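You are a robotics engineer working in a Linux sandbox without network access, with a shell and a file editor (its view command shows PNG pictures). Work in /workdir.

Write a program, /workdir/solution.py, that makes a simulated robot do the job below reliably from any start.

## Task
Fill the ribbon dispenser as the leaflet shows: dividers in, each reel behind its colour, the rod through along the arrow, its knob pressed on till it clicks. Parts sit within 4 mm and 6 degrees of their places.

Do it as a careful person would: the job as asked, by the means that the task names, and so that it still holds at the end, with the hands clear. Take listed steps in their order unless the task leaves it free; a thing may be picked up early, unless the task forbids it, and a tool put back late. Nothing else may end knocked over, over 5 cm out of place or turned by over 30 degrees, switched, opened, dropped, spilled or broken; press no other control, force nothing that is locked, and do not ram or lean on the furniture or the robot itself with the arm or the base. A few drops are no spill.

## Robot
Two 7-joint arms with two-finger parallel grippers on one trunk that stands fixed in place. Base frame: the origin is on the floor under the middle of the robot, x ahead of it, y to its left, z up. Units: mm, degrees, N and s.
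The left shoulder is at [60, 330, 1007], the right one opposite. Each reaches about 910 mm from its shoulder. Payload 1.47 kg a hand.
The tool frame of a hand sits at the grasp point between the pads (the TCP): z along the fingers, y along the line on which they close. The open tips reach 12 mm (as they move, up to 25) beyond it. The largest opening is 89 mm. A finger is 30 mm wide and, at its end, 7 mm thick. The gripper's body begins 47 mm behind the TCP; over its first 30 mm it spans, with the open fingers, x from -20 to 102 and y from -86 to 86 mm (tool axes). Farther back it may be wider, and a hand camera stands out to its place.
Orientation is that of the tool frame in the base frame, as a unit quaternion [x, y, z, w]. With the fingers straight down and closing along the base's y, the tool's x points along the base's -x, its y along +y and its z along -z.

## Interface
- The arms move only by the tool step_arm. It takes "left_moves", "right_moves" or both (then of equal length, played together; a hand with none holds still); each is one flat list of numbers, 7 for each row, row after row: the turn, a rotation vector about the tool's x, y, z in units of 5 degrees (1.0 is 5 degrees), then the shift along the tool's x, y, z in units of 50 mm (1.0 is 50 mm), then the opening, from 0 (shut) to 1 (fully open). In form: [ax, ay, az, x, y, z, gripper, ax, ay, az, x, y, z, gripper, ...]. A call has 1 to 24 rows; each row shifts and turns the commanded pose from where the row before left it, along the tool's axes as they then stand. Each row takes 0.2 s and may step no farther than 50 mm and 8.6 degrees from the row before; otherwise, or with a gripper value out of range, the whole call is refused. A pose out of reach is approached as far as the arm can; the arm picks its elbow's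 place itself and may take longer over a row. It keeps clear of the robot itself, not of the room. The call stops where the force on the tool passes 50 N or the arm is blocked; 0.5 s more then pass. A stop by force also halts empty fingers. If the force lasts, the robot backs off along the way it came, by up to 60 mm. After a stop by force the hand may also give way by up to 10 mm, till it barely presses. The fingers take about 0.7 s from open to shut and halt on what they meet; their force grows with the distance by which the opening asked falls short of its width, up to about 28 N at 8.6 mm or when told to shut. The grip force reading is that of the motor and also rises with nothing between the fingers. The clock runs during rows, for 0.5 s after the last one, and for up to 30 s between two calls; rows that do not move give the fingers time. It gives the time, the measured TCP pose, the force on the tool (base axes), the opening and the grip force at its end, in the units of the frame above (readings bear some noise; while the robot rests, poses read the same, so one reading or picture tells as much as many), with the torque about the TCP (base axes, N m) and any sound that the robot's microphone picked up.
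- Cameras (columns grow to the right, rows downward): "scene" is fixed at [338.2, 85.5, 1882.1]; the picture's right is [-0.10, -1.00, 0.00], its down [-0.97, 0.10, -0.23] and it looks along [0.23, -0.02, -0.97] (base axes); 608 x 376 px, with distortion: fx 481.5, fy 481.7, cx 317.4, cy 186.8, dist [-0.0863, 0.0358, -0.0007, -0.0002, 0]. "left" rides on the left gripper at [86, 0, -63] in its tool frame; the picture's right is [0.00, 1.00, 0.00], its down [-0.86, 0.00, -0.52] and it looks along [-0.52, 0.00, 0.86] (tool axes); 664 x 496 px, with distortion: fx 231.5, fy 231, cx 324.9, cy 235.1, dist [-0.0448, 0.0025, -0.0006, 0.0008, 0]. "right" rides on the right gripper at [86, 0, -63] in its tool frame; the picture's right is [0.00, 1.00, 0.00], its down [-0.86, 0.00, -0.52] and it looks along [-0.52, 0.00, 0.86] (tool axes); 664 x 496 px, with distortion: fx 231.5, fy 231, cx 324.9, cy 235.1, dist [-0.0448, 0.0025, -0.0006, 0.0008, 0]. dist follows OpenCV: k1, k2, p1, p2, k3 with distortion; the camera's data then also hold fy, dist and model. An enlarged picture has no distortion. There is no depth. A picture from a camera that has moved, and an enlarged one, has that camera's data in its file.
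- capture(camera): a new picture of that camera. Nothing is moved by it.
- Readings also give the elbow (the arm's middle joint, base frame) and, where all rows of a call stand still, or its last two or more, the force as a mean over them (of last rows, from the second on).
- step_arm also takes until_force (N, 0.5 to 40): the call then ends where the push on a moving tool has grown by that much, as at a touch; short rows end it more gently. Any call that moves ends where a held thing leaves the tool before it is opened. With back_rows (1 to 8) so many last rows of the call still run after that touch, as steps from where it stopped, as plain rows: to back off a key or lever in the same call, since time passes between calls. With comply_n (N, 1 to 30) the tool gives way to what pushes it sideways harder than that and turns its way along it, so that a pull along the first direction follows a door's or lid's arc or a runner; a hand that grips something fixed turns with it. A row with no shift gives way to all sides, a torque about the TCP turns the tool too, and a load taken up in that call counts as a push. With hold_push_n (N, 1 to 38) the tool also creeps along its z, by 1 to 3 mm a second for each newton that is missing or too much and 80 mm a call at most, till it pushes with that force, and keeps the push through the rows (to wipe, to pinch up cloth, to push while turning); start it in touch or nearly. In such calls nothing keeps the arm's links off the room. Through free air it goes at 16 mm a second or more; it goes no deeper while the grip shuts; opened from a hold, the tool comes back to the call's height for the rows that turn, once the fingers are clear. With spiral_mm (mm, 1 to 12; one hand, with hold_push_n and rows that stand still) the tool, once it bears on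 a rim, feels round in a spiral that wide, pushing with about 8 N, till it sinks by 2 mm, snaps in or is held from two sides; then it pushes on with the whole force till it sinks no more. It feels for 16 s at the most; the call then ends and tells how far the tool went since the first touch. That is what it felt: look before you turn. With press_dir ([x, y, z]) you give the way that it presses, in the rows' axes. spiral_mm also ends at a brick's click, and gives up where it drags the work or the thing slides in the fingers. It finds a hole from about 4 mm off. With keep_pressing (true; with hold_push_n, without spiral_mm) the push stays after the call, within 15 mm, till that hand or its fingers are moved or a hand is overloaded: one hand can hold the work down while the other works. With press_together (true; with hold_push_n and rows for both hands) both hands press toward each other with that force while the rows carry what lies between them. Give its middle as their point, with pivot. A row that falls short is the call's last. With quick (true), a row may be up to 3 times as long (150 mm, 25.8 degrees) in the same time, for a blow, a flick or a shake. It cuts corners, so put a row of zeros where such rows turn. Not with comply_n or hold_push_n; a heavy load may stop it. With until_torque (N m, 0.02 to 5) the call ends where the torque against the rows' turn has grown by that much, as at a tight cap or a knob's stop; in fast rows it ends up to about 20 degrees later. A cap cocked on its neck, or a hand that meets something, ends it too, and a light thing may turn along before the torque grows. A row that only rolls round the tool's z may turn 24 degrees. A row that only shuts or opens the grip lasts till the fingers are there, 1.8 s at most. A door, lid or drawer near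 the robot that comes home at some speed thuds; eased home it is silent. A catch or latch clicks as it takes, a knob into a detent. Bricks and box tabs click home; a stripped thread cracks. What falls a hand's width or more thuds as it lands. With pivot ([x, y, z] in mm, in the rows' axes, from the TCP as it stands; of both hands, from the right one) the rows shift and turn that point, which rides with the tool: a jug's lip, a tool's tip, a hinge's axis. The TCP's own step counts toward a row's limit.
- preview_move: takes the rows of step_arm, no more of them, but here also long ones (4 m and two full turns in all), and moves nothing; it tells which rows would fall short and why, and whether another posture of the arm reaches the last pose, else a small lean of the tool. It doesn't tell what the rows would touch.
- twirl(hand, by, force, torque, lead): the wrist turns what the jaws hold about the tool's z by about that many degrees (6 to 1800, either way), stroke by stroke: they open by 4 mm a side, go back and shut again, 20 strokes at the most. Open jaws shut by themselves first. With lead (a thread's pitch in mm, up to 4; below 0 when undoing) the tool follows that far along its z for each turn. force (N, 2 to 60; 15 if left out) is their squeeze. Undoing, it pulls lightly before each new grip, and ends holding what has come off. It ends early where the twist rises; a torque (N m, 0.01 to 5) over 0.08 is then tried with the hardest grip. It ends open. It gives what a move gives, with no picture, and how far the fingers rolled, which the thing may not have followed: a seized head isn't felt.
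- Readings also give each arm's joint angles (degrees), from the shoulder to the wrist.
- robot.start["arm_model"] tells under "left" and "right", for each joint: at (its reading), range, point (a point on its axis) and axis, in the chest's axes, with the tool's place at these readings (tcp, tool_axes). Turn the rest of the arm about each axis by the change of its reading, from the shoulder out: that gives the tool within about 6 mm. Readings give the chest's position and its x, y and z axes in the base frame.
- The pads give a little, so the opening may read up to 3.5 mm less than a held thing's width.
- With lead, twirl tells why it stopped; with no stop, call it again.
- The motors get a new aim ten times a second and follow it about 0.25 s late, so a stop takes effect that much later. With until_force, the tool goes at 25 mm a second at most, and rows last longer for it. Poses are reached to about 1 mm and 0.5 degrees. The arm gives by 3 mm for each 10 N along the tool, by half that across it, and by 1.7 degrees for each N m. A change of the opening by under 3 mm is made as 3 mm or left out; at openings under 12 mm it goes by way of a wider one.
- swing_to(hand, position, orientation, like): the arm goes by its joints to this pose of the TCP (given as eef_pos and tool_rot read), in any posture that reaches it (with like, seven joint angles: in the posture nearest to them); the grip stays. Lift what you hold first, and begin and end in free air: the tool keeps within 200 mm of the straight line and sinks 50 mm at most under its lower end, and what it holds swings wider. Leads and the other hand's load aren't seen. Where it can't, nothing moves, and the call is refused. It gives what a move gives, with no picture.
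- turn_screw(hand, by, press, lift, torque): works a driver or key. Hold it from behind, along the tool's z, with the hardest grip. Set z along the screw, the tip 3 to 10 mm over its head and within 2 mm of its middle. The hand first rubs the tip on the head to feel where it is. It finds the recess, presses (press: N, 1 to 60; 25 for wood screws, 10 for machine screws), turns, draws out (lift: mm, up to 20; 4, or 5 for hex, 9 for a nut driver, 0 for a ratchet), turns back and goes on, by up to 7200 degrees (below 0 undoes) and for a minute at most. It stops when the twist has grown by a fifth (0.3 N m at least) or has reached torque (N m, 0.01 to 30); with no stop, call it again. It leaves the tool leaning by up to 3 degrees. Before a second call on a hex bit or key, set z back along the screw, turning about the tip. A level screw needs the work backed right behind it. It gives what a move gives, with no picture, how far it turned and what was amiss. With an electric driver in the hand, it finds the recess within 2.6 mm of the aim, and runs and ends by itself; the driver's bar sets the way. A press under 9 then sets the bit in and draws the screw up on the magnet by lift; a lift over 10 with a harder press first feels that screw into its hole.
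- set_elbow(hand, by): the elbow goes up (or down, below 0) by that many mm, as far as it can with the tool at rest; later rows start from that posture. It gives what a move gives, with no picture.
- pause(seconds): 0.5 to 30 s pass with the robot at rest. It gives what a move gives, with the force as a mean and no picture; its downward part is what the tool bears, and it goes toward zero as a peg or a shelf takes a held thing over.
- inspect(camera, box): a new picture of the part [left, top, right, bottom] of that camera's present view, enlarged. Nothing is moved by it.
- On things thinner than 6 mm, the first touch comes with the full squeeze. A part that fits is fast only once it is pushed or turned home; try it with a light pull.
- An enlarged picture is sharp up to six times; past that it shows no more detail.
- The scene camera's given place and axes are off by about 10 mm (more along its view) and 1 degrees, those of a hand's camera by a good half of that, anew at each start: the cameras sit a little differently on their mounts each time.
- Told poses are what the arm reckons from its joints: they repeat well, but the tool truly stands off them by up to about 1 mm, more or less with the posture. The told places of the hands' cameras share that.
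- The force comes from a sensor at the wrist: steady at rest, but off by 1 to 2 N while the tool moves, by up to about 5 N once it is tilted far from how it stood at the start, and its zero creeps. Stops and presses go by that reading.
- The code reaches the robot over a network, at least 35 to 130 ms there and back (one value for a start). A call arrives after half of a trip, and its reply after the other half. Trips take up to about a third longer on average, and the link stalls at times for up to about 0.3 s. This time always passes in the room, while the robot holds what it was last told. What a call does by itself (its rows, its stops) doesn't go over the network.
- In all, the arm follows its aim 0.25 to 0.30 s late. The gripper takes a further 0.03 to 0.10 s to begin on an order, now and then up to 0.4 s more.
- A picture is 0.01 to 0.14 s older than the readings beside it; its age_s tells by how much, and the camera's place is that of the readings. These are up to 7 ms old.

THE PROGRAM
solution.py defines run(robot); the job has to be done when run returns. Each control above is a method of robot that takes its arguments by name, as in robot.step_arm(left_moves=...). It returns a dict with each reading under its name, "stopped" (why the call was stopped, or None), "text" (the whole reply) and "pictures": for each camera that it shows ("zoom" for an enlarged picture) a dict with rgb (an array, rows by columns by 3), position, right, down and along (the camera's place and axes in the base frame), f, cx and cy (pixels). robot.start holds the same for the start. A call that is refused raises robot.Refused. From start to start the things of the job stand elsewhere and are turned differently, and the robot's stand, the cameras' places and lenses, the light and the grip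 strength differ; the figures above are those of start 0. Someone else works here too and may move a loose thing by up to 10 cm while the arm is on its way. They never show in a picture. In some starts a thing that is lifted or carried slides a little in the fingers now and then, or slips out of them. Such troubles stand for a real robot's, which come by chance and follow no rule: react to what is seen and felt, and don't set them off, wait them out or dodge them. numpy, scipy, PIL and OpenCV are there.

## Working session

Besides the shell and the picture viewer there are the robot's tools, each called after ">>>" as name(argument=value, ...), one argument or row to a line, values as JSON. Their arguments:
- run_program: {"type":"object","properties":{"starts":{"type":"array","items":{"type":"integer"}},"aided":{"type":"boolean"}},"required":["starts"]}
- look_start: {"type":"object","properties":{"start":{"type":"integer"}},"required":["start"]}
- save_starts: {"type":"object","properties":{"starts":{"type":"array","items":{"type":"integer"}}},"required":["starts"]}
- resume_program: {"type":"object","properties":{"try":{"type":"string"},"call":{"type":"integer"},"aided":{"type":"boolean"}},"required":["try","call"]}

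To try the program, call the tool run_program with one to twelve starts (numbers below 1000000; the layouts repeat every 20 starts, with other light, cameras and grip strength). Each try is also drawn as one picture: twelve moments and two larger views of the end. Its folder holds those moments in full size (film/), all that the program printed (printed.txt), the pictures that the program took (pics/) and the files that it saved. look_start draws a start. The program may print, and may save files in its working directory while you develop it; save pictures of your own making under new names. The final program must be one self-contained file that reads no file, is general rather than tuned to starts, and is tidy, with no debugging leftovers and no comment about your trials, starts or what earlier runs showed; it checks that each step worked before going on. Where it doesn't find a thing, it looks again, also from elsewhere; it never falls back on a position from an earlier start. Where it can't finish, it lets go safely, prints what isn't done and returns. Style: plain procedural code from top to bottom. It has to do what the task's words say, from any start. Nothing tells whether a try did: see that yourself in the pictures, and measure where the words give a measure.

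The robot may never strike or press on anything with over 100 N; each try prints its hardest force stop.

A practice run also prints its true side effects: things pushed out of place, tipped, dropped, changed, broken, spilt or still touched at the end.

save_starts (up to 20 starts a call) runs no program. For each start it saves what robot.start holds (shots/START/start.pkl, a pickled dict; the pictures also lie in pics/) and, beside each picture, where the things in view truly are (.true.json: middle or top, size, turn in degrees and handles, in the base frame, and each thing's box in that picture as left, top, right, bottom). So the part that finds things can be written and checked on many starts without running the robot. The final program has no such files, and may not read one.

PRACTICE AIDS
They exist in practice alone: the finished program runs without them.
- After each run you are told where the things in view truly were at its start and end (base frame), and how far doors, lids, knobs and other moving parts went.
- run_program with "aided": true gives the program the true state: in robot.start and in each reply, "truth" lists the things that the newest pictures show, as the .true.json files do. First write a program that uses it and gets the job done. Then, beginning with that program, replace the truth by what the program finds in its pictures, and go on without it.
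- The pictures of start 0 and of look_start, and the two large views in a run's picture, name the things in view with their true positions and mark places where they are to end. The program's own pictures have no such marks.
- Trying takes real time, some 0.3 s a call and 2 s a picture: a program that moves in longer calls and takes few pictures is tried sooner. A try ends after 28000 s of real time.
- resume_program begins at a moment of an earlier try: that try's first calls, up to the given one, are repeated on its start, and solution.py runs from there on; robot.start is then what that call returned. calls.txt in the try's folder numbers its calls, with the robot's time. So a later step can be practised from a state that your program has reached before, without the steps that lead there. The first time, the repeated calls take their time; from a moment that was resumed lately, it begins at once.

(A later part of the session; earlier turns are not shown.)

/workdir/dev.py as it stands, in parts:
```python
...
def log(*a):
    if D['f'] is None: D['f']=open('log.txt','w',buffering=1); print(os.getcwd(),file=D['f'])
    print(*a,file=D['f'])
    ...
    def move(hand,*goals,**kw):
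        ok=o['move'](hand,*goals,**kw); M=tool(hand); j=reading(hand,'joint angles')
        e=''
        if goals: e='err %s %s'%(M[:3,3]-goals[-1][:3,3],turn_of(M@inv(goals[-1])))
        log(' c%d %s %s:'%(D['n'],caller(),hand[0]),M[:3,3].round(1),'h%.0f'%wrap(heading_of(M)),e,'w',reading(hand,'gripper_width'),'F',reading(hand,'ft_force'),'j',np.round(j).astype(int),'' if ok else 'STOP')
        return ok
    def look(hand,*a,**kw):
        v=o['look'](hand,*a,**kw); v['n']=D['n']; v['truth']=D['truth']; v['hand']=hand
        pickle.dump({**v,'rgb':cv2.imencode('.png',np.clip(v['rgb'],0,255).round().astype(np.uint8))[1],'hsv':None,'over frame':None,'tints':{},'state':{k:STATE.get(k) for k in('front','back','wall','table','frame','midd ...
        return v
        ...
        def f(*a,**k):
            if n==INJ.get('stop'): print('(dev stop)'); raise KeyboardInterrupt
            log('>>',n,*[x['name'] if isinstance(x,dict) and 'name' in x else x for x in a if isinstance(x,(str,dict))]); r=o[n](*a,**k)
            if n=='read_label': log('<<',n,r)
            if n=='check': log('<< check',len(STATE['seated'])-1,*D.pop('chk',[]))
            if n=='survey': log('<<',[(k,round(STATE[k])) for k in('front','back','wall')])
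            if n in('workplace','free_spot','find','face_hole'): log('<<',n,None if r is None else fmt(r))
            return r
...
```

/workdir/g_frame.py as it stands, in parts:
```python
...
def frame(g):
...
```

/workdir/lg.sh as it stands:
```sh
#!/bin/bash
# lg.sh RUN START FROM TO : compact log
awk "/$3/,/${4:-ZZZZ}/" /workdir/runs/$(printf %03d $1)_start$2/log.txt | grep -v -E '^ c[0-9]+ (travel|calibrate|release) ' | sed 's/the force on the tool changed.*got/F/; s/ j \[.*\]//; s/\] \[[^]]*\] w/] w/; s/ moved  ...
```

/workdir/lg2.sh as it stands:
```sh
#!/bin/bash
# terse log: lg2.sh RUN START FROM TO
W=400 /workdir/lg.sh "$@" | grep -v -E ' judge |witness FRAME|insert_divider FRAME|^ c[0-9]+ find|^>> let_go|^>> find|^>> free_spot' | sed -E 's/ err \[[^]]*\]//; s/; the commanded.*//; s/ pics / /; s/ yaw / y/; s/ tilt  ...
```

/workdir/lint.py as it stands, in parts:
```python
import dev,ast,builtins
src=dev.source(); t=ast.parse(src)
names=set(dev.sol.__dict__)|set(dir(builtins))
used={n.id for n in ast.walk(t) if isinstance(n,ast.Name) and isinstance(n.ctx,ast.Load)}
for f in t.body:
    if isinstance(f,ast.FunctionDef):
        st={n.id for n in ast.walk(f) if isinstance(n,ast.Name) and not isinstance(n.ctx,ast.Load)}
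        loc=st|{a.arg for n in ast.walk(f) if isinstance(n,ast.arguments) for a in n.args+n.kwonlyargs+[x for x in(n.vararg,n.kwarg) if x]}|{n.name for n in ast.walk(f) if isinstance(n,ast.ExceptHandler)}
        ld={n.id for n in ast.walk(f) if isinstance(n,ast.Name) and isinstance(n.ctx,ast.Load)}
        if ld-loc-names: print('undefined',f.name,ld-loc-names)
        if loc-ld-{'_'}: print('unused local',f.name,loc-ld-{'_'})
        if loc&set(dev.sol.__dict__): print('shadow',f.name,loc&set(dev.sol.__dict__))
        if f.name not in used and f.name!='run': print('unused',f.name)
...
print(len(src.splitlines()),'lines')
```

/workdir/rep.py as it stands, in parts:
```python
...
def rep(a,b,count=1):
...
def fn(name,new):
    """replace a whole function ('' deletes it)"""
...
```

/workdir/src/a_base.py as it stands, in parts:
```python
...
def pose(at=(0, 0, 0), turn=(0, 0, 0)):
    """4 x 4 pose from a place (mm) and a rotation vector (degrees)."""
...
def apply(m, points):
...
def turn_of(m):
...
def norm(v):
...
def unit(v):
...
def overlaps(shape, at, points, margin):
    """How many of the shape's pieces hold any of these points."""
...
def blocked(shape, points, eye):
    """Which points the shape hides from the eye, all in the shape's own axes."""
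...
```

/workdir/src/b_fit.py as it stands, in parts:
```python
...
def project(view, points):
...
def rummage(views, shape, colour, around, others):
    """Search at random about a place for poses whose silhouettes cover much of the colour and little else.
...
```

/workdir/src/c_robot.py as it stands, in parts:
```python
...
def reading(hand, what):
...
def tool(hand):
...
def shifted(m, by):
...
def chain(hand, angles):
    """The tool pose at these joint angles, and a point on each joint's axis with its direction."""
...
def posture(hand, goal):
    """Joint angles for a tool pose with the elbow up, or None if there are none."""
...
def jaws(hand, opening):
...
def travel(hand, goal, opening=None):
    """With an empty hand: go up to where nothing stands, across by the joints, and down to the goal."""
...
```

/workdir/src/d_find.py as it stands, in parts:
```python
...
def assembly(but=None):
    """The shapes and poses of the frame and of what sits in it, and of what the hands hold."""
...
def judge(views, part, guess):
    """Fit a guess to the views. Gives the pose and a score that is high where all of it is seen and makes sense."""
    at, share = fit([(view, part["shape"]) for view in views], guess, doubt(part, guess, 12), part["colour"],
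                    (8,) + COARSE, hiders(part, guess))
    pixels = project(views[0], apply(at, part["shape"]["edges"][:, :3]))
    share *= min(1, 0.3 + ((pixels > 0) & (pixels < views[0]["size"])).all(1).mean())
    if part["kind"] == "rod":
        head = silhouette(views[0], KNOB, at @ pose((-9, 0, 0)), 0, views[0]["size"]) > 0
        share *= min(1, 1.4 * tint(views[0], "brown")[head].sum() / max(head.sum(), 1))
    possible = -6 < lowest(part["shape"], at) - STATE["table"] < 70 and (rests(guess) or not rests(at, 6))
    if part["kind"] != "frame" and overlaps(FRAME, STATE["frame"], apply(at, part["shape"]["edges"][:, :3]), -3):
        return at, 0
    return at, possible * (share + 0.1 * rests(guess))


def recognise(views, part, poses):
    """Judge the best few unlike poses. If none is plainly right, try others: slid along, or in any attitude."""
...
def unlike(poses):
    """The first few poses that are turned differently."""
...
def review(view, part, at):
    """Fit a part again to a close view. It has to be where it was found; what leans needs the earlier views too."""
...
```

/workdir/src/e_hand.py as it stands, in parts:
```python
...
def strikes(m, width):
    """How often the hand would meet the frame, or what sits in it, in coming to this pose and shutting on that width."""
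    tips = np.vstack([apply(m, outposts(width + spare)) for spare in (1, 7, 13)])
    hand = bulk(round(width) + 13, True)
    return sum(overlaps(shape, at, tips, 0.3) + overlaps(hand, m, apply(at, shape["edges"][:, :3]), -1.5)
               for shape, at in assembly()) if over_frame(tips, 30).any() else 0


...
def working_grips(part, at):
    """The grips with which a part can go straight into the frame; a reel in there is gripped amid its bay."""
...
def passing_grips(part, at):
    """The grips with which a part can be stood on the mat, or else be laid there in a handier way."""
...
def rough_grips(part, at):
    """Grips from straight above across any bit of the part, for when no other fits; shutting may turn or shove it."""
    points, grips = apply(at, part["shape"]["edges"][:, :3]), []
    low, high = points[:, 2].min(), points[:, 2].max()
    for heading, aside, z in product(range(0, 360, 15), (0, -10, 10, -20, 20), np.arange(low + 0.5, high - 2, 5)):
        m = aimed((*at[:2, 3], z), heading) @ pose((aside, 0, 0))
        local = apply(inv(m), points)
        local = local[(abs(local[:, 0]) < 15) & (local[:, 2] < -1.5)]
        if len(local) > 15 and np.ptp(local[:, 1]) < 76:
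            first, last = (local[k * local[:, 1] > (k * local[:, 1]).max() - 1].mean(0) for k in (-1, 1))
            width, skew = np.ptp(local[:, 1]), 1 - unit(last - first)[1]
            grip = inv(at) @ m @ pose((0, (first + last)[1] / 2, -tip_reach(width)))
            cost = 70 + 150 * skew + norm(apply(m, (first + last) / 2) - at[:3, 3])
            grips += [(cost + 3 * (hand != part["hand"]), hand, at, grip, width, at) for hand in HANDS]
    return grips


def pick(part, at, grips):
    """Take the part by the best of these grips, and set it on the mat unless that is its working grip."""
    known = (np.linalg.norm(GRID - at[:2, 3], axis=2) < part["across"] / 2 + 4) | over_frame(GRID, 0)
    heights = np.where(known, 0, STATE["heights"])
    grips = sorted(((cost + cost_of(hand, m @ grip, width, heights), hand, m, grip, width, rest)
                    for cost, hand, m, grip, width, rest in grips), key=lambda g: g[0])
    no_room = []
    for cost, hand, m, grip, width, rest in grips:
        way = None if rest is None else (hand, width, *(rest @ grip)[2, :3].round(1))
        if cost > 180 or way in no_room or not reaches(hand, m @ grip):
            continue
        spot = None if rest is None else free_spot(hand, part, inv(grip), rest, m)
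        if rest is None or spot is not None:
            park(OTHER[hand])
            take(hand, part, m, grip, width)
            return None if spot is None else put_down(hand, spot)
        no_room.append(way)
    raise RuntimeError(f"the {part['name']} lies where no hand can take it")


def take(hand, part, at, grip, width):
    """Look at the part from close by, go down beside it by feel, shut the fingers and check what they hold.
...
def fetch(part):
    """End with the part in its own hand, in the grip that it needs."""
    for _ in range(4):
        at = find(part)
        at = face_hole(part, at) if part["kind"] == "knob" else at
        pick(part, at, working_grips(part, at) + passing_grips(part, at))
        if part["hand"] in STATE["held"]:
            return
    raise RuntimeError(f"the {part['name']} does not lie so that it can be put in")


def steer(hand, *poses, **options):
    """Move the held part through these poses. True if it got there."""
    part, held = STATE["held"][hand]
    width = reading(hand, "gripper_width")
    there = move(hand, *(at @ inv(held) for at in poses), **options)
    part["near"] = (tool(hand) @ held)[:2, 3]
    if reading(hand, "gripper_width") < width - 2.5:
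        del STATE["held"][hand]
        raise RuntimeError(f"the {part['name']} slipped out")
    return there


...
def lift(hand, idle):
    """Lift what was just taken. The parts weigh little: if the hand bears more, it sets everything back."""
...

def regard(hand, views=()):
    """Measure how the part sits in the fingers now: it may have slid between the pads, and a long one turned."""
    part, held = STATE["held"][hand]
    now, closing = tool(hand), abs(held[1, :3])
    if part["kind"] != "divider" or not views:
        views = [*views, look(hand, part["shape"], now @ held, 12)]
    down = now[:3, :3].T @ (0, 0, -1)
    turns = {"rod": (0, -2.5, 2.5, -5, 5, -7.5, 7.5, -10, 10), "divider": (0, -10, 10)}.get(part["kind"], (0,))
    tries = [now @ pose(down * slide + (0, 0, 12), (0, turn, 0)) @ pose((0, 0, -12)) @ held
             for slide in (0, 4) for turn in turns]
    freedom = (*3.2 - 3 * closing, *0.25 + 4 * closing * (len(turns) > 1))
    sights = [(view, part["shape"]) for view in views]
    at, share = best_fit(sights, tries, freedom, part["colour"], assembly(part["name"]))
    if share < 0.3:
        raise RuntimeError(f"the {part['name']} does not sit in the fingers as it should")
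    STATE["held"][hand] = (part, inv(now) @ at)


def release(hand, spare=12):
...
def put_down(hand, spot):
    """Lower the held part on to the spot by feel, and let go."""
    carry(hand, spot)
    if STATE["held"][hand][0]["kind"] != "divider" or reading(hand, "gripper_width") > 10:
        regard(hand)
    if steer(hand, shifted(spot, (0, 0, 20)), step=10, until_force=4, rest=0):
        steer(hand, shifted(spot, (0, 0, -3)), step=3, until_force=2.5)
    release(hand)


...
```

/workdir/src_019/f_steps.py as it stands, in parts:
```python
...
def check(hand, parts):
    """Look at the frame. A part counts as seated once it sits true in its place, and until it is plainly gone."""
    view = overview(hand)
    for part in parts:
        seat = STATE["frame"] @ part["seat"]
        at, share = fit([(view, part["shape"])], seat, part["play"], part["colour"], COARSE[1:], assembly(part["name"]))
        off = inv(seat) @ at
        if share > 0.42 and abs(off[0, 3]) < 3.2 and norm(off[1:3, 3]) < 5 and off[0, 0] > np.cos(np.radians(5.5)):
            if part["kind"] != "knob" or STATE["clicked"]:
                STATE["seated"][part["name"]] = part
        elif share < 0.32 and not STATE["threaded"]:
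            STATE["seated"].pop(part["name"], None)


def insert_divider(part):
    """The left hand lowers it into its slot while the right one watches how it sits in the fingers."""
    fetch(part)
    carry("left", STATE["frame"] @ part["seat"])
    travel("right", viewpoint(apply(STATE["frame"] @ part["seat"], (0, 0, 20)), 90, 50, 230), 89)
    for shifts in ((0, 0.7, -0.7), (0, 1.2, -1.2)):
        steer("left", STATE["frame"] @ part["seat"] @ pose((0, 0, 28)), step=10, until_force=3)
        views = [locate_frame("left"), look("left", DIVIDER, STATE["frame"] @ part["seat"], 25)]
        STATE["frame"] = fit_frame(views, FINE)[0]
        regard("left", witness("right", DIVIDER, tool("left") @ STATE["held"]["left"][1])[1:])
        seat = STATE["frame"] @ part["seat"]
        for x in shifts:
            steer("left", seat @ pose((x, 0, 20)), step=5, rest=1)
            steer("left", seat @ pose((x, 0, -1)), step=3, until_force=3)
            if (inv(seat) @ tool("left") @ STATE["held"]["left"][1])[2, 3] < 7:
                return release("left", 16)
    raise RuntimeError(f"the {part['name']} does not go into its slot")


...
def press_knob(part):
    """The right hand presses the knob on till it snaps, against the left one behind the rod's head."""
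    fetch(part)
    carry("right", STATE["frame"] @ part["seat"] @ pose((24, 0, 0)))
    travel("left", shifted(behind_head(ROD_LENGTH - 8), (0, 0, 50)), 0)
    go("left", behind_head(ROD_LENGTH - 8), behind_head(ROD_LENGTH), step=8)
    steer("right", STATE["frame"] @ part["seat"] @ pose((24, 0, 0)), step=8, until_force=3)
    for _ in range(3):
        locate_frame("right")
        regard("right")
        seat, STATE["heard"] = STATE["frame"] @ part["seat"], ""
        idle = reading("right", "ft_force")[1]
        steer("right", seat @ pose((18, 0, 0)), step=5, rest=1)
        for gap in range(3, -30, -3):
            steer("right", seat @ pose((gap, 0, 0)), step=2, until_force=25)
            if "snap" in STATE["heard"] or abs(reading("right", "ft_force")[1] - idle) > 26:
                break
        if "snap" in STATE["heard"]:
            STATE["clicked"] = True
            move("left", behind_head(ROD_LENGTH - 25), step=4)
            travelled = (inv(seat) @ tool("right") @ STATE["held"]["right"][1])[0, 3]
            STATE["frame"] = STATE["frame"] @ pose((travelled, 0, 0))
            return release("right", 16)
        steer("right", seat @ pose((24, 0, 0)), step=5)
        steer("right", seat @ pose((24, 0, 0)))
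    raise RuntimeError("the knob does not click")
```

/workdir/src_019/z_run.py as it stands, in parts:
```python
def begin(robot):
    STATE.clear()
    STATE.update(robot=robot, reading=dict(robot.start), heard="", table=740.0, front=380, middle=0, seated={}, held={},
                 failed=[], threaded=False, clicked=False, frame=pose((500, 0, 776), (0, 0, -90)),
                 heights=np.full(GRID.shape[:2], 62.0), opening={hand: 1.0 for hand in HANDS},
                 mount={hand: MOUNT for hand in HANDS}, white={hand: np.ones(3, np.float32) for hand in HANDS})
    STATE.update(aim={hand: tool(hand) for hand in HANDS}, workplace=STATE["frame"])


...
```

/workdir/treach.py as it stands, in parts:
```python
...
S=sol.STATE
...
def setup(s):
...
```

```bash
cd /workdir && python - <<'E'
from rep import *
rep('''            cost = 70 + 150 * skew + norm(apply(m, (first + last) / 2) - at[:3, 3])
            grips += [(cost + 3 * (hand != part["hand"]), hand, at, grip, width, at) for hand in HANDS]
''','''            cost = 70 - 15 * failed + 150 * skew + norm(apply(m, (first + last) / 2) - at[:3, 3])
            grips += [(cost, hand, at, grip, width, pose(turn=turn_of(at))) for hand in HANDS]
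''')
rep('''    low, high = points[:, 2].min(), points[:, 2].max()
    for heading, aside, z in product(range(0, 360, 15), (0, -10, 10, -20, 20), np.arange(low + 0.5, high - 2, 5)):
''','''    levels = np.arange(points[:, 2].min() + 0.5, points[:, 2].max() - 2, 5) if part["rests"] else ()
    failed = min(sum(norm((old - at)[:3, 3]) < 60 for old in STATE["failed"]), 4)
    for heading, aside, z in product(range(0, 360, 15), (0, -10, 10, -20, 20), levels):
''')
rep('pick(part, at, working_grips(part, at) + passing_grips(part, at))','pick(part, at, working_grips(part, at) + passing_grips(part, at) + rough_grips(part, at))')
rep('take(hand, part, m, grip, width)','take(hand, part, m, grip, width, exact=rest is None)')
fn('take','''def take(hand, part, at, grip, width, exact):
    """Look at the part from close by, go down beside it by feel, shut the fingers and check what they hold.
    Where they shut on a little more than its width, they have its cradle too, and take it higher up."""
    opening, closing = width + (24 if width < 10 else 13), (at @ grip)[:3, 1]
    up = unit((0, 0, 1) - closing * closing[2])
    travel(hand, shifted(at @ grip, 65 * up), min(opening + 20, 89))
    STATE["failed"].append(at @ grip)
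    idle = reading(hand, "ft_force")[2]
    at, share = review(look(hand, part["shape"], at, 20), part, at)
    if share < (0.45 if exact else 0.35):
        raise RuntimeError(f"the {part['name']} is not where it was")
    goal = at @ grip
    go(hand, shifted(goal, 40 * up), opening=opening, rest=1)
    move(hand, goal, step=8, until_force=4)
    if tool(hand)[2, 3] - goal[2, 3] > (3.5 if exact else 7):
        raise RuntimeError(f"the fingers met something beside the {part['name']}")
    if 0.5 < jaws(hand, 0) - width < 3.5:
        jaws(hand, opening)
        move(hand, shifted(aim(hand), 2 * up))
        jaws(hand, 0)
    if reading(hand, "gripper_width") < 2.5 or (exact and not -2.5 < reading(hand, "gripper_width") - width < 1.2):
        raise RuntimeError(f"the fingers did not shut on the {part['name']}")
    held = inv(tool(hand)) @ at
    held[:3, :3], held[1, 3] = inv(grip)[:3, :3], inv(grip)[1, 3]
    STATE["held"][hand] = (part, held)
    STATE["failed"].pop()
    lift(hand, idle)
''')
rep('''    if reading(hand, "gripper_width") < width - 2.5:
''','''    if reading(hand, "gripper_width") < width - 2.5 and jaws(hand, 0) < 2:
''')
rep('def regard(hand, views=()):','def regard(hand, views=(), needed=True):')
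rep('''    if share < 0.3:
        raise RuntimeError(f"the {part['name']} does not sit in the fingers as it should")
    STATE["held"][hand] = (part, inv(now) @ at)
''','''    if share > 0.35:
        STATE["held"][hand] = (part, inv(now) @ at)
    elif needed:
        raise RuntimeError(f"the {part['name']} does not sit in the fingers as it should")
''')
rep('''        regard(hand)
    if steer(hand, shifted(spot''','''        regard(hand, needed=False)
    if steer(hand, shifted(spot''')
rep('''    """Look at the frame. A part counts as seated once it sits true in its place, and until it is plainly gone."""''',
'''    """Look at the frame. A part counts as seated once it sits true in its place, and until it is plainly gone.
    A divider or the knob also has to have been felt to go home."""''')
rep('''        if share > 0.42 and abs''','''        if share > 0.45 and abs''')
rep('''            if part["kind"] != "knob" or STATE["clicked"]:
''','''            if part["kind"] in ("reel", "rod") or part.get("home"):
''')
rep('''        elif share < 0.32 and not STATE["threaded"]:
            STATE["seated"].pop(part["name"], None)
''','''        elif share < 0.38 and not STATE["threaded"]:
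            STATE["seated"].pop(part["name"], None)
            part["home"] = False
''')
rep('''                return release("left", 16)
    raise RuntimeError(f"the {part['name']} does not go into its slot")''','''                part["home"] = True
                return release("left", 16)
    raise RuntimeError(f"the {part['name']} does not go into its slot")''')
rep('STATE["clicked"] = True','part["home"] = True')
rep('threaded=False, clicked=False, ','threaded=False, ')
E
python lint.py; grep -h 'regard' runs/01[78]_*/log.txt | grep -o -E 'regard [A-Z]+|q[01]\.[0-9]+' | paste - - | sort -k3 | head -8; ./lg2.sh 18 16 'fingers met' | grep -E 'TRUE|PRINT|check|take left|take right' | head -40
```

```text
long 948 121 """How often the hand would meet the frame, or wha
1498 lines
regard DIVIDER	q0.28
regard ROD	q0.49
regard KNOB	q0.53
regard ROD	q0.54
regard ROD	q0.55
regard ROD	q0.59
regard DIVIDER	q0.62
regard KNOB	q0.62
PRINT Trouble: the fingers met something beside the divider 3.
>> check left
 TRUE 272 rod [643, 230, 763] 180 90 was [649. 229. 765.]
<< check 2 0.91/0.5 0.64/0.4 0.07/0.7
>> take left divider 3
 TRUE 287 divider [598, 458, 813] -179 92 was [737. 326. 768.]
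 TRUE 295 divider [598, 458, 742] -21 90 was [598. 458. 813.]
>> take left divider 3
 TRUE 308 divider [677, 443, 833] -171 3 was [598. 458. 813.]
 TRUE 316 divider [678, 441, 763] -172 0 was [677. 443. 833.]
>> take left divider 3
 TRUE 332 divider [589, -69, 800] -90 0 was [ 589. -107. 795.]
>> check left
 TRUE 346 divider [589, -70, 773] -90 0 was [589. -69. 800.]
<< check 3 0.78/0.6 0.73/0.5 0.70/0.4
>> take left divider 4
 TRUE 370 divider [577, 441, 771] 123 90 was [598. 458. 742.]
>> take left divider 4
 TRUE 403 divider [757, 477, 840] -27 90 was [677. 443. 833.]
 TRUE 411 divider [758, 477, 771] -27 90 was [757. 477. 840.]
>> take left divider 4
 TRUE 491 divider [589, -30, 800] -90 0 was [589. -69. 800.]
>> check left
 TRUE 505 divider [589, -32, 773] -90 0 was [589. -30. 800.]
<< check 3 0.95/3.1 0.05/0.6 0.95/0.6 0.76/0.6
>> take left divider 2
 TRUE 528 divider [590, -107, 799] -90 0 was [ 589. -107. 795.]
>> check left
<< check 3 0.08/0.3 0.98/0.4 0.76/0.5 0.75/0.5
>> take left divider 1
PRINT Trouble: the divider 1 is not where it was.
>> check left
<< check 3 0.16/0.3 0.95/0.4 0.76/0.5 0.74/0.6
>> take left divider 1
 TRUE 582 divider [579, 476, 832] -90 0 was [598. 458. 813.]
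 TRUE 590 divider [580, 475, 763] -90 0 was [598. 458. 742.]
>> take left divider 1
>> check left
<< check 3 0.81/0.5 0.72/0.4 0.05/0.5 0.89/0.6
>> take left divider 3
```

```bash
cd /workdir && python - <<'E'
from rep import *
rep('''    if part["kind"] != "frame" and overlaps(FRAME, STATE["frame"], apply(at, part["shape"]["edges"][:, :3]), -3):
        return at, 0
''','''    for shape, m in assembly(part["name"]):
        possible &= not overlaps(shape, m, points, -3) and (shape is not part["shape"] or norm((m - at)[:3, 3]) > 8)
''')
rep('''    pixels = project(views[0], apply(at, part["shape"]["edges"][:, :3]))
''','''    points = apply(at, part["shape"]["edges"][:, :3])
    pixels = project(views[0], points)
''')
rep('How often the hand would meet the frame, or what sits in it, in coming to this pose and shutting on that width.','How often the hand would meet the frame, or what sits in it, in shutting on that width at this pose.')
E
sed -n '/^def judge/,/^def unlike/p' src/d_find.py; cp inject_off.json inject.json
```

```text
def judge(views, part, guess):
    """Fit a guess to the views. Gives the pose and a score that is high where all of it is seen and makes sense."""
    at, share = fit([(view, part["shape"]) for view in views], guess, doubt(part, guess, 12), part["colour"],
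                    (8,) + COARSE, hiders(part, guess))
    points = apply(at, part["shape"]["edges"][:, :3])
    pixels = project(views[0], points)
    share *= min(1, 0.3 + ((pixels > 0) & (pixels < views[0]["size"])).all(1).mean())
    if part["kind"] == "rod":
        head = silhouette(views[0], KNOB, at @ pose((-9, 0, 0)), 0, views[0]["size"]) > 0
        share *= min(1, 1.4 * tint(views[0], "brown")[head].sum() / max(head.sum(), 1))
    possible = -6 < lowest(part["shape"], at) - STATE["table"] < 70 and (rests(guess) or not rests(at, 6))
    for shape, m in assembly(part["name"]):
        possible &= not overlaps(shape, m, points, -3) and (shape is not part["shape"] or norm((m - at)[:3, 3]) > 8)
    return at, possible * (share + 0.1 * rests(guess))


def recognise(views, part, poses):
    """Judge the best few unlike poses. If none is plainly right, try others: slid along, or in any attitude."""
    at, score = max((judge(views, part, guess) for guess in unlike(poses)), key=lambda f: f[1])
    tries = []
    if part["kind"] == "frame" and score < 0.97:
        tries = [at @ pose((x, 0, 0)) for x in (-13, 13, -26, 26, -39, 39)]
    elif part["rests"] and score < 0.97:
        tries = unlike(rummage(views, part["shape"], part["colour"], at[:3, 3], assembly(part["name"])))
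    return max([(at, score)] + [judge(views, part, guess) for guess in tries], key=lambda f: f[1])


def unlike(poses):
```

```bash
cd /workdir && python - <<'E'
from rep import *
rep('''    for shape, m in assembly(part["name"]):
        possible &=''','''    for shape, m in assembly(part["name"]) if part["kind"] != "frame" else ():
        possible &=''')
fn('recognise','''def recognise(views, part, poses):
    """Judge the best few unlike poses. While none is plainly right, try more: slid along, nearer, in any attitude."""
    found = [judge(views, part, guess) for guess in unlike(poses)]
    for last in (False, True):
        at, score = max(found, key=lambda f: f[1])
        if score > 0.97:
            break
        if part["kind"] == "frame":
            tries = [at @ pose((x, 0, 0)) for x in (-13, 13, -26, 26, -39, 39)]
        elif last and part["rests"]:
            tries = unlike(rummage(views, part["shape"], part["colour"], at[:3, 3], assembly(part["name"])))
        else:
            tries = [shifted(at, d * unit((views[0]["camera"] - at)[:3, 3])) for d in (-7, 7, 14)]
        found += [judge(views, part, guess) for guess in tries]
    return max(found, key=lambda f: f[1])
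''')
E
python lint.py; time python t34.py | cut -c1-80
```

```text
1505 lines
no guess runs/015_start14 168
no guess runs/018_start1 133
no guess runs/015_start14 181
015_start14 168 q1 0.78 q2 0.59 e 5.8 tilt 8/90 5s BAD
015_start14 181 q1 0.83 q2 0.63 e 6.1 tilt 9/90 5s BAD
018_start10 126 q1 0.59 q2 0.53 e 6.1 tilt 17/13 6s BAD
018_start3 113 q1 0.80 q2 0.68 e 2.6 tilt 1/18 6s BAD
30 cases 4 bad
real	1m12.268s
user	2m21.472s
sys	0m1.225s
```

>>> run_program(
  starts=[1,3,12,14,16,4],
  aided=true,
)

```text
start 1: the program ran to its end; ended at 1529 s after 965 calls; force stops 0; side effects: none; picture: runs/020_start1/film.png
truly, at the start (base frame, mm): dispenser frame middle [464.0, 3.0, 768.0], turned -168.0 degrees; ribbon divider middle [537.0, 326.0, 768.0], turned -90.0 degrees; ribbon divider middle [537.0, 278.0, 768.0], turned -90.0 degrees; ribbon divider middle [537.0, 230.0, 768.0], turned -90.0 degrees; ribbon divider middle [537.0, 182.0, 768.0], turned -90.0 degrees; ribbon divider middle [537.0, 134.0, 768.0], turned -90.0 degrees; blue satin reel middle [507.0, -342.0, 771.0], turned 178.0 degrees; yellow satin reel middle [394.0, -413.0, 771.0], turned 178.0 degrees; red satin reel middle [399.0, -263.0, 771.0], turned 178.0 degrees; green satin reel middle [509.0, -267.0, 771.0], turned 178.0 degrees; purple satin reel middle [504.0, -417.0, 771.0], turned 178.0 degrees; orange satin reel middle [397.0, -338.0, 771.0], turned 178.0 degrees; ribbon rod middle [444.0, 230.0, 763.0], turned 0.0 degrees; rod end knob middle [385.0, 190.0, 762.0], turned -82.0 degrees; pink parts tray middle [485.0, 230.0, 752.0], turned -90.0 degrees; white reel tray middle [467.0, -341.0, 746.0], turned -92.0 degrees
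truly, at the end (base frame, mm): dispenser frame middle [492.0, -69.0, 768.0], turned -89.0 degrees; ribbon divider middle [491.0, -70.0, 773.0], turned -89.0 degrees; ribbon divider middle [491.0, -31.0, 773.0], turned -89.0 degrees; ribbon divider middle [496.0, -107.0, 752.0], turned 5.0 degrees; ribbon divider middle [494.0, -145.0, 773.0], turned -89.0 degrees; ribbon divider middle [493.0, -107.0, 777.0], turned -89.0 degrees; blue satin reel middle [507.0, -342.0, 771.0], turned 178.0 degrees; yellow satin reel middle [394.0, -413.0, 771.0], turned 178.0 degrees; red satin reel middle [399.0, -263.0, 771.0], turned 178.0 degrees; green satin reel middle [509.0, -267.0, 771.0], turned 178.0 degrees; purple satin reel middle [504.0, -417.0, 771.0], turned 178.0 degrees; orange satin reel middle [397.0, -338.0, 771.0], turned 178.0 degrees; ribbon rod middle [444.0, 230.0, 763.0], turned 0.0 degrees; rod end knob middle [385.0, 190.0, 762.0], turned -82.0 degrees; white reel tray middle [467.0, -341.0, 746.0], turned -92.0 degrees; pink parts tray middle [485.0, 230.0, 752.0], turned -90.0 degrees
(injected drop: divider)
(injected drop: divider)
Trouble: the divider 2 slipped out.
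Trouble: the fingers did not shut on the divider 2.
Trouble: the fingers did not shut on the divider 2.
Trouble: the frame is not where it was.
Trouble: the fingers did not shut on the divider 2.
Trouble: the fingers did not shut on the divider 2.
Trouble: the frame is not where it was.
Trouble: the left hand was stopped, or lost what it held.
Trouble: something heavy came up with the divider 5.
Trouble: the divider 5 is not to be found.
Trouble: the divider 5 is not to be found.
Trouble: the divider 5 is not where it was.
Trouble: the fingers met something beside the divider 5.
Trouble: the divider 5 is not to be found.
Trouble: the divider 5 is not to be found.
Stopped: the divider 5 does not go into its place. Not done: divider 5, blue reel, yellow reel, red reel, green reel, purple reel, orange reel, rod, knob.

start 3: the program ran to its end; ended at 1373 s after 809 calls; force stops 0; side effects: none; picture: runs/020_start3/film.png
truly, at the start (base frame, mm): dispenser frame middle [538.0, -88.0, 768.0], turned 14.0 degrees; ribbon divider middle [637.0, 276.0, 768.0], turned -90.0 degrees; ribbon divider middle [637.0, 228.0, 768.0], turned -90.0 degrees; ribbon divider middle [637.0, 180.0, 768.0], turned -90.0 degrees; ribbon divider middle [637.0, 132.0, 768.0], turned -90.0 degrees; ribbon divider middle [637.0, 84.0, 768.0], turned -90.0 degrees; blue satin reel middle [620.0, -410.0, 771.0], turned -180.0 degrees; yellow satin reel middle [510.0, -485.0, 771.0], turned -180.0 degrees; red satin reel middle [510.0, -335.0, 771.0], turned -180.0 degrees; green satin reel middle [620.0, -335.0, 771.0], turned -180.0 degrees; purple satin reel middle [620.0, -485.0, 771.0], turned -180.0 degrees; orange satin reel middle [510.0, -410.0,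 771.0], turned -180.0 degrees; ribbon rod middle [544.0, 180.0, 763.0], turned 0.0 degrees; rod end knob middle [485.0, 140.0, 762.0], turned -82.0 degrees; pink parts tray middle [585.0, 180.0, 752.0], turned -90.0 degrees; white reel tray middle [580.0, -410.0, 746.0], turned -90.0 degrees
truly, at the end (base frame, mm): dispenser frame middle [489.0, -128.0, 768.0], turned -90.0 degrees; ribbon divider middle [490.0, -89.0, 773.0], turned -90.0 degrees; ribbon divider middle [489.0, -128.0, 773.0], turned -90.0 degrees; ribbon divider middle [489.0, -165.0, 773.0], turned -90.0 degrees; ribbon divider middle [489.0, -204.0, 773.0], turned -90.0 degrees; ribbon divider middle [500.0, 427.0, 763.0], turned -170.0 degrees; blue satin reel middle [620.0, -410.0, 771.0], turned -180.0 degrees; yellow satin reel middle [510.0, -485.0, 771.0], turned -180.0 degrees; red satin reel middle [510.0, -335.0, 771.0], turned -180.0 degrees; green satin reel middle [620.0, -335.0, 771.0], turned -180.0 degrees; purple satin reel middle [620.0, -485.0, 771.0], turned -180.0 degrees; orange satin reel middle [510.0, -410.0, 771.0], turned -180.0 degrees; ribbon rod middle [544.0, 180.0, 763.0], turned 0.0 degrees; rod end knob middle [485.0, 140.0, 762.0], turned -85.0 degrees; white reel tray middle [580.0, -410.0, 746.0], turned -90.0 degrees; pink parts tray middle [585.0, 180.0, 752.0], turned -90.0 degrees
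(injected drop: divider)
Trouble: the divider 1 slipped out.
(injected drop: divider)
Trouble: the divider 1 slipped out.
Trouble: the divider 1 does not go into its slot.
Trouble: the divider 1 slipped out.
Trouble: the divider 5 did not get to its place.
Trouble: the divider 5 did not get to its place.
Trouble: the divider 5 did not get to its place.
Trouble: the divider 5 did not get to its place.
Trouble: the divider 5 did not get to its place.
Trouble: the fingers did not shut on the divider 5.
Trouble: the fingers did not shut on the divider 5.
Trouble: the divider 5 is not to be found.
Trouble: the divider 5 is not where it was.
Trouble: the fingers did not shut on the divider 5.
Trouble: the frame is not where it was.
Stopped: the divider 5 does not go into its place. Not done: divider 5, blue reel, yellow reel, red reel, green reel, purple reel, orange reel, rod, knob.

start 12: the program ran to its end; ended at 505 s after 294 calls; force stops 0; side effects: none; picture: runs/020_start12/film.png
truly, at the start (base frame, mm): dispenser frame middle [490.0, -114.0, 768.0], turned 65.0 degrees; ribbon divider middle [535.0, 279.0, 768.0], turned -90.0 degrees; ribbon divider middle [535.0, 231.0, 768.0], turned -90.0 degrees; ribbon divider middle [535.0, 183.0, 768.0], turned -90.0 degrees; ribbon divider middle [536.0, 135.0, 768.0], turned -90.0 degrees; ribbon divider middle [536.0, 87.0, 768.0], turned -90.0 degrees; blue satin reel middle [520.0, -410.0, 771.0], turned -180.0 degrees; yellow satin reel middle [410.0, -485.0, 771.0], turned -180.0 degrees; red satin reel middle [410.0, -335.0, 771.0], turned -180.0 degrees; green satin reel middle [520.0, -335.0, 771.0], turned -180.0 degrees; purple satin reel middle [520.0, -485.0, 771.0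], turned -180.0 degrees; orange satin reel middle [410.0, -410.0, 771.0], turned -180.0 degrees; ribbon rod middle [443.0, 182.0, 763.0], turned 0.0 degrees; rod end knob middle [384.0, 142.0, 762.0], turned -81.0 degrees; pink parts tray middle [483.0, 182.0, 752.0], turned -90.0 degrees; white reel tray middle [480.0, -410.0, 746.0], turned -90.0 degrees
truly, at the end (base frame, mm): dispenser frame middle [492.0, -110.0, 768.0], turned -90.0 degrees; ribbon divider middle [491.0, -72.0, 773.0], turned -90.0 degrees; ribbon divider middle [492.0, -34.0, 773.0], turned -90.0 degrees; ribbon divider middle [492.0, -110.0, 773.0], turned -90.0 degrees; ribbon divider middle [493.0, -185.0, 773.0], turned -90.0 degrees; ribbon divider middle [492.0, -148.0, 773.0], turned -89.0 degrees; blue satin reel middle [520.0, -410.0, 771.0], turned -180.0 degrees; yellow satin reel middle [410.0, -485.0, 771.0], turned -180.0 degrees; red satin reel middle [410.0, -335.0, 771.0], turned -180.0 degrees; green satin reel middle [520.0, -335.0, 771.0], turned -180.0 degrees; purple satin reel middle [520.0, -485.0, 771.0], turned -180.0 degrees; orange satin reel middle [410.0, -410.0, 771.0], turned -180.0 degrees; ribbon rod middle [443.0, 182.0, 763.0], turned 0.0 degrees; rod end knob middle [384.0, 142.0, 762.0], turned -85.0 degrees; pink parts tray middle [483.0, 182.0, 752.0], turned -90.0 degrees; white reel tray middle [480.0, -410.0, 746.0], turned -90.0 degrees
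(injected drop: divider)
Trouble: the divider 4 slipped out.
(injected drop: divider)
Trouble: the divider 4 slipped out.
(dev stop)

start 14: the program ran to its end; ended at 533 s after 335 calls; force stops 0; side effects: none; picture: runs/020_start14/film.png
truly, at the start (base frame, mm): dispenser frame middle [638.0, -15.0, 768.0], turned -175.0 degrees; ribbon divider middle [737.0, 426.0, 768.0], turned -90.0 degrees; ribbon divider middle [737.0, 378.0, 768.0], turned -90.0 degrees; ribbon divider middle [737.0, 330.0, 768.0], turned -90.0 degrees; ribbon divider middle [737.0, 282.0, 768.0], turned -90.0 degrees; ribbon divider middle [737.0, 234.0, 768.0], turned -90.0 degrees; blue satin reel middle [716.0, -243.0, 771.0], turned -175.0 degrees; yellow satin reel middle [612.0, -327.0, 771.0], turned -175.0 degrees; red satin reel middle [600.0, -177.0, 771.0], turned -175.0 degrees; green satin reel middle [709.0, -168.0, 771.0], turned -175.0 degrees; purple satin reel middle [722.0, -318.0, 771.0], turned -175.0 degrees; orange satin reel middle [606.0, -252.0, 771.0], turned -175.0 degrees; ribbon rod middle [644.0, 330.0, 763.0], turned 0.0 degrees; rod end knob middle [585.0, 290.0, 762.0], turned -82.0 degrees
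truly, at the end (base frame, mm): dispenser frame middle [592.0, 26.0, 768.0], turned -89.0 degrees; ribbon divider middle [593.0, 26.0, 773.0], turned -89.0 degrees; ribbon divider middle [592.0, 64.0, 773.0], turned -89.0 degrees; ribbon divider middle [594.0, -12.0, 773.0], turned -89.0 degrees; ribbon divider middle [594.0, -50.0, 773.0], turned 91.0 degrees; ribbon divider middle [591.0, 102.0, 773.0], turned -89.0 degrees; blue satin reel middle [716.0, -243.0, 771.0], turned -175.0 degrees; yellow satin reel middle [612.0, -327.0, 771.0], turned -175.0 degrees; red satin reel middle [600.0, -177.0, 771.0], turned -175.0 degrees; green satin reel middle [709.0, -168.0, 771.0], turned -175.0 degrees; purple satin reel middle [722.0, -318.0, 771.0], turned -175.0 degrees; orange satin reel middle [606.0, -252.0, 771.0], turned -175.0 degrees; ribbon rod middle [644.0, 330.0, 763.0], turned 0.0 degrees; rod end knob middle [585.0, 291.0, 762.0], turned -85.0 degrees; pink parts tray middle [685.0, 331.0, 752.0], turned -90.0 degrees; white reel tray middle [676.0, -246.0, 746.0], turned -85.0 degrees
(injected drop: divider)
(injected drop: divider)
Trouble: the divider 1 slipped out.
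Trouble: the divider 2 does not sit in the fingers as it should.
Trouble: the divider 2 slipped out.
Trouble: the divider 4 slipped out.
(dev stop)

start 16: the program ran to its end; ended at 965 s after 575 calls; force stops 0; side effects: none; picture: runs/020_start16/film.png
truly, at the start (base frame, mm): dispenser frame middle [691.0, -50.0, 768.0], turned 150.0 degrees; ribbon divider middle [737.0, 326.0, 768.0], turned -90.0 degrees; ribbon divider middle [737.0, 278.0, 768.0], turned -90.0 degrees; ribbon divider middle [737.0, 230.0, 768.0], turned -90.0 degrees; ribbon divider middle [737.0, 182.0, 768.0], turned -90.0 degrees; ribbon divider middle [737.0, 134.0, 768.0], turned -90.0 degrees; blue satin reel middle [706.0, -353.0, 771.0], turned -180.0 degrees; yellow satin reel middle [597.0, -429.0, 771.0], turned -180.0 degrees; red satin reel middle [596.0, -279.0, 771.0], turned -180.0 degrees; green satin reel middle [706.0, -278.0, 771.0], turned -180.0 degrees; purple satin reel middle [707.0, -428.0, 771.0], turned -180.0 degrees; orange satin reel middle [596.0, -354.0, 771.0], turned -180.0 degrees; ribbon rod middle [644.0, 230.0, 763.0], turned 0.0 degrees; rod end knob middle [585.0, 190.0, 762.0], turned -82.0 degrees; white reel tray middle [666.0, -353.0, 746.0], turned -90.0 degrees
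truly, at the end (base frame, mm): dispenser frame middle [589.0, -70.0, 768.0], turned -91.0 degrees; ribbon divider middle [590.0, 5.0, 773.0], turned 90.0 degrees; ribbon divider middle [589.0, -70.0, 773.0], turned -91.0 degrees; ribbon divider middle [589.0, -33.0, 773.0], turned -90.0 degrees; ribbon divider middle [588.0, -147.0, 773.0], turned -91.0 degrees; ribbon divider middle [588.0, -108.0, 773.0], turned -91.0 degrees; blue satin reel middle [706.0, -353.0, 771.0], turned -180.0 degrees; yellow satin reel middle [597.0, -429.0, 771.0], turned -180.0 degrees; red satin reel middle [596.0, -279.0, 771.0], turned -180.0 degrees; green satin reel middle [706.0, -278.0, 771.0], turned -180.0 degrees; purple satin reel middle [707.0, -428.0, 771.0], turned -180.0 degrees; orange satin reel middle [596.0, -354.0, 771.0], turned -180.0 degrees; ribbon rod middle [644.0, 230.0, 763.0], turned 0.0 degrees; rod end knob middle [585.0, 191.0, 762.0], turned -85.0 degrees; pink parts tray middle [685.0, 231.0, 752.0], turned -90.0 degrees; white reel tray middle [666.0, -353.0, 746.0], turned -90.0 degrees
Trouble: the divider 3 slipped out.
(injected drop: divider)
Trouble: the divider 3 slipped out.
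(injected drop: divider)
Trouble: the divider 4 slipped out.
Trouble: the divider 5 did not get to its place.
Trouble: the divider 5 did not get to its place.
Trouble: the fingers did not shut on the divider 5.
Trouble: the divider 5 is not where it was.
(dev stop)

start 4: the program ran to its end; ended at 551 s after 330 calls; force stops 0; side effects: none; picture: runs/020_start4/film.png
truly, at the start (base frame, mm): dispenser frame middle [541.0, 82.0, 768.0], turned -20.0 degrees; ribbon divider middle [636.0, 470.0, 768.0], turned -93.0 degrees; ribbon divider middle [634.0, 422.0, 768.0], turned -93.0 degrees; ribbon divider middle [631.0, 374.0, 768.0], turned -93.0 degrees; ribbon divider middle [629.0, 326.0, 768.0], turned -93.0 degrees; ribbon divider middle [626.0, 278.0, 768.0], turned -93.0 degrees; blue satin reel middle [611.0, -196.0, 771.0], turned 180.0 degrees; yellow satin reel middle [500.0, -270.0, 771.0], turned 180.0 degrees; red satin reel middle [502.0, -120.0, 771.0], turned 180.0 degrees; green satin reel middle [612.0, -121.0, 771.0], turned 180.0 degrees; purple satin reel middle [610.0, -271.0, 771.0], turned 180.0 degrees; orange satin reel middle [501.0, -195.0, 771.0], turned 180.0 degrees; ribbon rod middle [539.0, 379.0, 763.0], turned -3.0 degrees; rod end knob middle [477.0, 342.0, 762.0], turned -85.0 degrees; white reel tray middle [571.0, -195.0, 746.0], turned -90.0 degrees
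truly, at the end (base frame, mm): dispenser frame middle [490.0, 80.0, 768.0], turned -90.0 degrees; ribbon divider middle [490.0, 80.0, 773.0], turned -90.0 degrees; ribbon divider middle [490.0, 118.0, 773.0], turned -90.0 degrees; ribbon divider middle [490.0, 42.0, 773.0], turned -90.0 degrees; ribbon divider middle [490.0, 156.0, 773.0], turned 91.0 degrees; ribbon divider middle [490.0, 4.0, 773.0], turned -90.0 degrees; blue satin reel middle [611.0, -196.0, 771.0], turned 180.0 degrees; yellow satin reel middle [500.0, -270.0, 771.0], turned 180.0 degrees; red satin reel middle [502.0, -120.0, 771.0], turned 180.0 degrees; green satin reel middle [612.0, -121.0, 771.0], turned 180.0 degrees; purple satin reel middle [610.0, -271.0, 771.0], turned 180.0 degrees; orange satin reel middle [501.0, -195.0, 771.0], turned 180.0 degrees; ribbon rod middle [539.0, 379.0, 763.0], turned -3.0 degrees; rod end knob middle [477.0, 342.0, 762.0], turned -85.0 degrees; pink parts tray middle [579.0, 377.0, 752.0], turned -93.0 degrees; white reel tray middle [571.0, -195.0, 746.0], turned -90.0 degrees
(injected drop: divider)
(injected drop: divider)
Trouble: the divider 1 slipped out.
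(dev stop)
```

```bash
cd /workdir && W=150 ./lg2.sh 20 3 'insert_divider divider 5' | grep -v -E 'review|^>> check|^<< check' | awk '/recognise/ && !/, /{next} {print}' | head -56
```

```text
>> insert_divider divider 5
 fit79 recognise DIV [354, 356] q1.09 [576.3 -65.8 742.4|77.2 89.7 -85.4] vs [0.1 0.1 0.4] y7 t90
<< find [576.3 -65.8 742.4|77.2 89.7 -85.4]
<< free_spot [580 412 742.8|77.2 89.7 -85.4]
>> take left divider 5
 c360 take l: [568.5 -70.6 799.5] h-150 w 76.8 F [0, 0, -0.2] 
 c361 take l: [568.6 -71. 760.3] h-150 w 76.8 F [0.1, 0, 0] 
 c362 take l: [568.7 -71. 761.1] h-150 w 64.4 F [0.1, -0.1, 0.2] 
 c363 carry l: [568.6 -71. 830.4] h-150 w 64.4 F [0.2, 0, -0.1] 
>> put_down left
 c365 carry l: [571.9 406.6 831.9] h-150 w 64.4 F [0.1, -0.4, -0.1] 
 TRUE 366 divider [583, 413, 813] 128 90 was [637. 276. 768.]
 fit81 regard DIV [366] q0.99 [580.4 412.3 813.5|156.4 89.8 -6.4] vs [0.3 0.2 0.5] y128 t90
 c367 put_down l: [570.8 406.5 780.5] h-150 w 64.4 F [0, 0.1, -0.1] 
 ! call 368 stopped in row 9 (left hand): F []
 c368 put_down l: [571.8 406.2 761.2] h-150 w 64.4 F [0.2, -0.4, 0.2] STOP
 TRUE 374 divider [583, 412, 742] 18 90 was [583. 413. 813.]
 fit83 recognise DIV [375, 377] q1.10 [579.7 411.2 742.4|-47.3 89.9 150.5] vs [-0.4 0.1 0.3] y18 t90
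<< find [579.7 411.2 742.4|-47.3 89.9 150.5]
<< free_spot None
<< free_spot None
<< free_spot [484 444 766.6|0 0 77.7]
>> take left divider 5
 c381 take l: [572.5 409.3 802.1] h18 w 74.8 F [0.1, -0.1, 0.2] 
 c382 take l: [572.1 410.5 762. ] h18 w 74.8 F [0.1, 0.1, 1.1] 
 c383 take l: [572.3 409.9 763.9] h17 w 62 F [0.6, -0.5, 4.2] 
 c384 carry l: [572.6 410.6 833.1] h18 w 62 F [0.2, 0, 0] 
>> put_down left
 ! call 385 stopped in row 9 (left hand): the arm was blocked
 c385 carry l: [548.8 392. 839.5] h-13 w 62 F [0.2, -0.3, 0] STOP
PRINT Trouble: the divider 5 did not get to its place.
<< free_spot [484 444 742.6|162.7 90 0]
>> put_down left
 c386 carry l: [476.6 441.1 833.4] h17 w 62 F [0.5, -0.2, 0.5] 
 TRUE 387 divider [488, 444, 812] 118 90 was [583. 413. 813.]
 fit85 regard DIV [387] q0.99 [484.9 443.6 812.1|38.9 89.9 -123.8] vs [-0.3 0.5 0.1] y118 t90
 c388 put_down l: [475.9 441.6 784.4] h17 w 62 F [0.2, -0.1, 0.1] 
 ! call 389 stopped in row 9 (left hand): F []
 c389 put_down l: [475.9 441.8 763.7] h17 w 62 F [-0.1, -0.3, 1.1] STOP
 TRUE 398 divider [487, 444, 742] 17 90 was [488. 444. 812.]
>> insert_divider divider 5
 fit88 recognise DIV [402, 404] q1.07 [483.6 443.2 742.7|-80.6 89.8 116.6] vs [-0.5 0.1 0.7] y17 t90
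<< find [483.6 443.2 742.7|-80.6 89.8 116.6]
<< free_spot None
<< free_spot None
<< free_spot [596 412 766.6|0 0 137.2]
>> take left divider 5
 c408 take l: [476. 441.5 802.7] h17 w 74.8 F [0.4, 0, 0.6] 
 c409 take l: [476.3 441.5 762. ] h18 w 74.8 F [0.2, -0.6, 1] 
 c410 take l: [476.5 441.4 763.8] h18 w 62 F [-0.5, -0.7, 4.7] 
 c411 carry l: [476.2 442. 833.1] h18 w 62 F [0.2, -0.4, 0.2] 
>> put_down left
 ! call 412 stopped in row 9 (left hand): the arm was blocked (forearm on something outside)
 c412 carry l: [520. 421.9 833.5] h-4 w 62 F [0, 0.5, -0.1] STOP
PRINT Trouble: the divider 5 did not get to its place.
<< free_spot [596 428 742.6|-176.2 90 0]
```

```bash
cd /workdir && grep -h -B1 -A1 'was blocked' runs/020_*/log.txt | grep -E '^ c' | sed -E 's/err \[[^]]*\] \[[^]]*\]//; s/F \[[^]]*\]//' | cut -c1-140; grep -h "'wall'" runs/020_start{3,16}/log.txt; grep -c 'was blocked' runs/01[5-9]_*/log.txt | grep -v ':0'; python - <<'E'
from treach import *
setup(3); 
for j in re.findall(r'was blocked.*\n c.* j \[(.*?)\]',open('runs/020_start3/log.txt').read()) if (re:=__import__('re')) else ():
    m,P,A=chain('left',np.array(j.split(),float)); print(j, 'elbow',P[3].round(),'wrist',P[5].round(),'tcp',m[:3,3].round(),'z',m[:3,2], posture('left',m).round() if posture('left',m) is not None else None)
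print(S['robot'].start['arm_model']['left']['range'])
E
```

```text
 c361 carry l: [618.5 431.8 847.7] h-4  w 3.8  j [-69  42  66 138  32 -31 -66] STOP
 c362 carry l: [619.3 437.4 853.7] h-4  w 3.8  j [-70  39  64 139  26 -30 -60] STOP
 c363 let_go l: [618.9 434.6 833.4] h-4  w 3.8  j [-65  40  58 139  18 -32 -54] STOP
 c385 carry l: [548.8 392.  839.5] h-13  w 62.0  j [-44  16  18 139 -78 -19  42] STOP
 c412 carry l: [520.  421.9 833.5] h-4  w 62.0  j [-86  16  63 147 -51   0  20] STOP
 c413 carry l: [519.2 425.4 843.3] h-3  w 62.0  j [-94  16  71 147 -49   2  18] STOP
 c416 release l: [520.  425.  847.5] h-3  w 74.0  j [-97  16  74 147 -47   3  17] 
 c417 travel l: [519.8 422.4 852.1] h-4  w 74.0  j [-100   16   78  148  -47    4   16] STOP
 c436 carry l: [570.4 423.5 842. ] h105  w 62.0  j [-30  51  34  69 158 -66 -73] STOP
 c437 carry l: [575.9 412.3 858.5] h109  w 62.0  j [-32  50  38  69 156 -66 -67] STOP
 c438 let_go l: [579.5 405.9 812.2] h109  w 62.0  j [-31  53  38  72 154 -60 -66] STOP
<< [('front', 389), ('back', 780), ('wall', 536)]
<< [('front', 485), ('back', 852), ('wall', 588)]
-44  16  18 139 -78 -19  42 elbow [ 164.  408. 1275.] wrist [ 370.  485. 1001.] tcp [549. 393. 840.] z [ 0.6  -0.13 -0.79] [  -4.    8.    0.  138.   99.   10. -111.]
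-86  16  63 147 -51   0  20 elbow [ 114.  430. 1282.] wrist [ 340.  457. 1015.] tcp [521. 420. 834.] z [ 0.48 -0.03 -0.87] [ -6.   5.   1. 145.  64.   4. -72.]
-94  16  71 147 -49   2  18 elbow [ 103.  431. 1284.] wrist [ 339.  458. 1026.] tcp [522. 428. 846.] z [ 0.49 -0.01 -0.87] [ -7.   3.   1. 146.  57.   4. -65.]
-100   16   78  148  -47    4   16 elbow [  95.  429. 1286.] wrist [ 336.  452. 1032.] tcp [516. 423. 849.] z [ 0.48 -0.01 -0.88] [ -7.   1.   0. 148.  49.   5. -59.]
-30  51  34  69 158 -66 -73 elbow [ 296.  432. 1158.] wrist [ 640.  443. 1092.] tcp [571. 421. 844.] z [ 0.03 -0.1  -0.99] [-12.  18.   0. 116.   8.  46.  88.]
-32  50  38  69 156 -66 -67 elbow [ 290.  436. 1164.] wrist [ 637.  441. 1113.] tcp [579. 420. 862.] z [ 0.07 -0.1  -0.99] [-12.  16.   0. 116.   9.  46.  92.]
-31  53  38  72 154 -60 -66 elbow [ 298.  436. 1150.] wrist [ 640.  424. 1069.] tcp [585. 403. 817.] z [ 0.08 -0.11 -0.99] [-11.  21.   1. 117.  11.  39.  89.]
[[-175.0, 175.0], [-116.0, 118.0], [-175.0, 175.0], [-3.0, 181.0], [-175.0, 175.0], [-95.0, 178.0], [-175.0, 175.0]]
```

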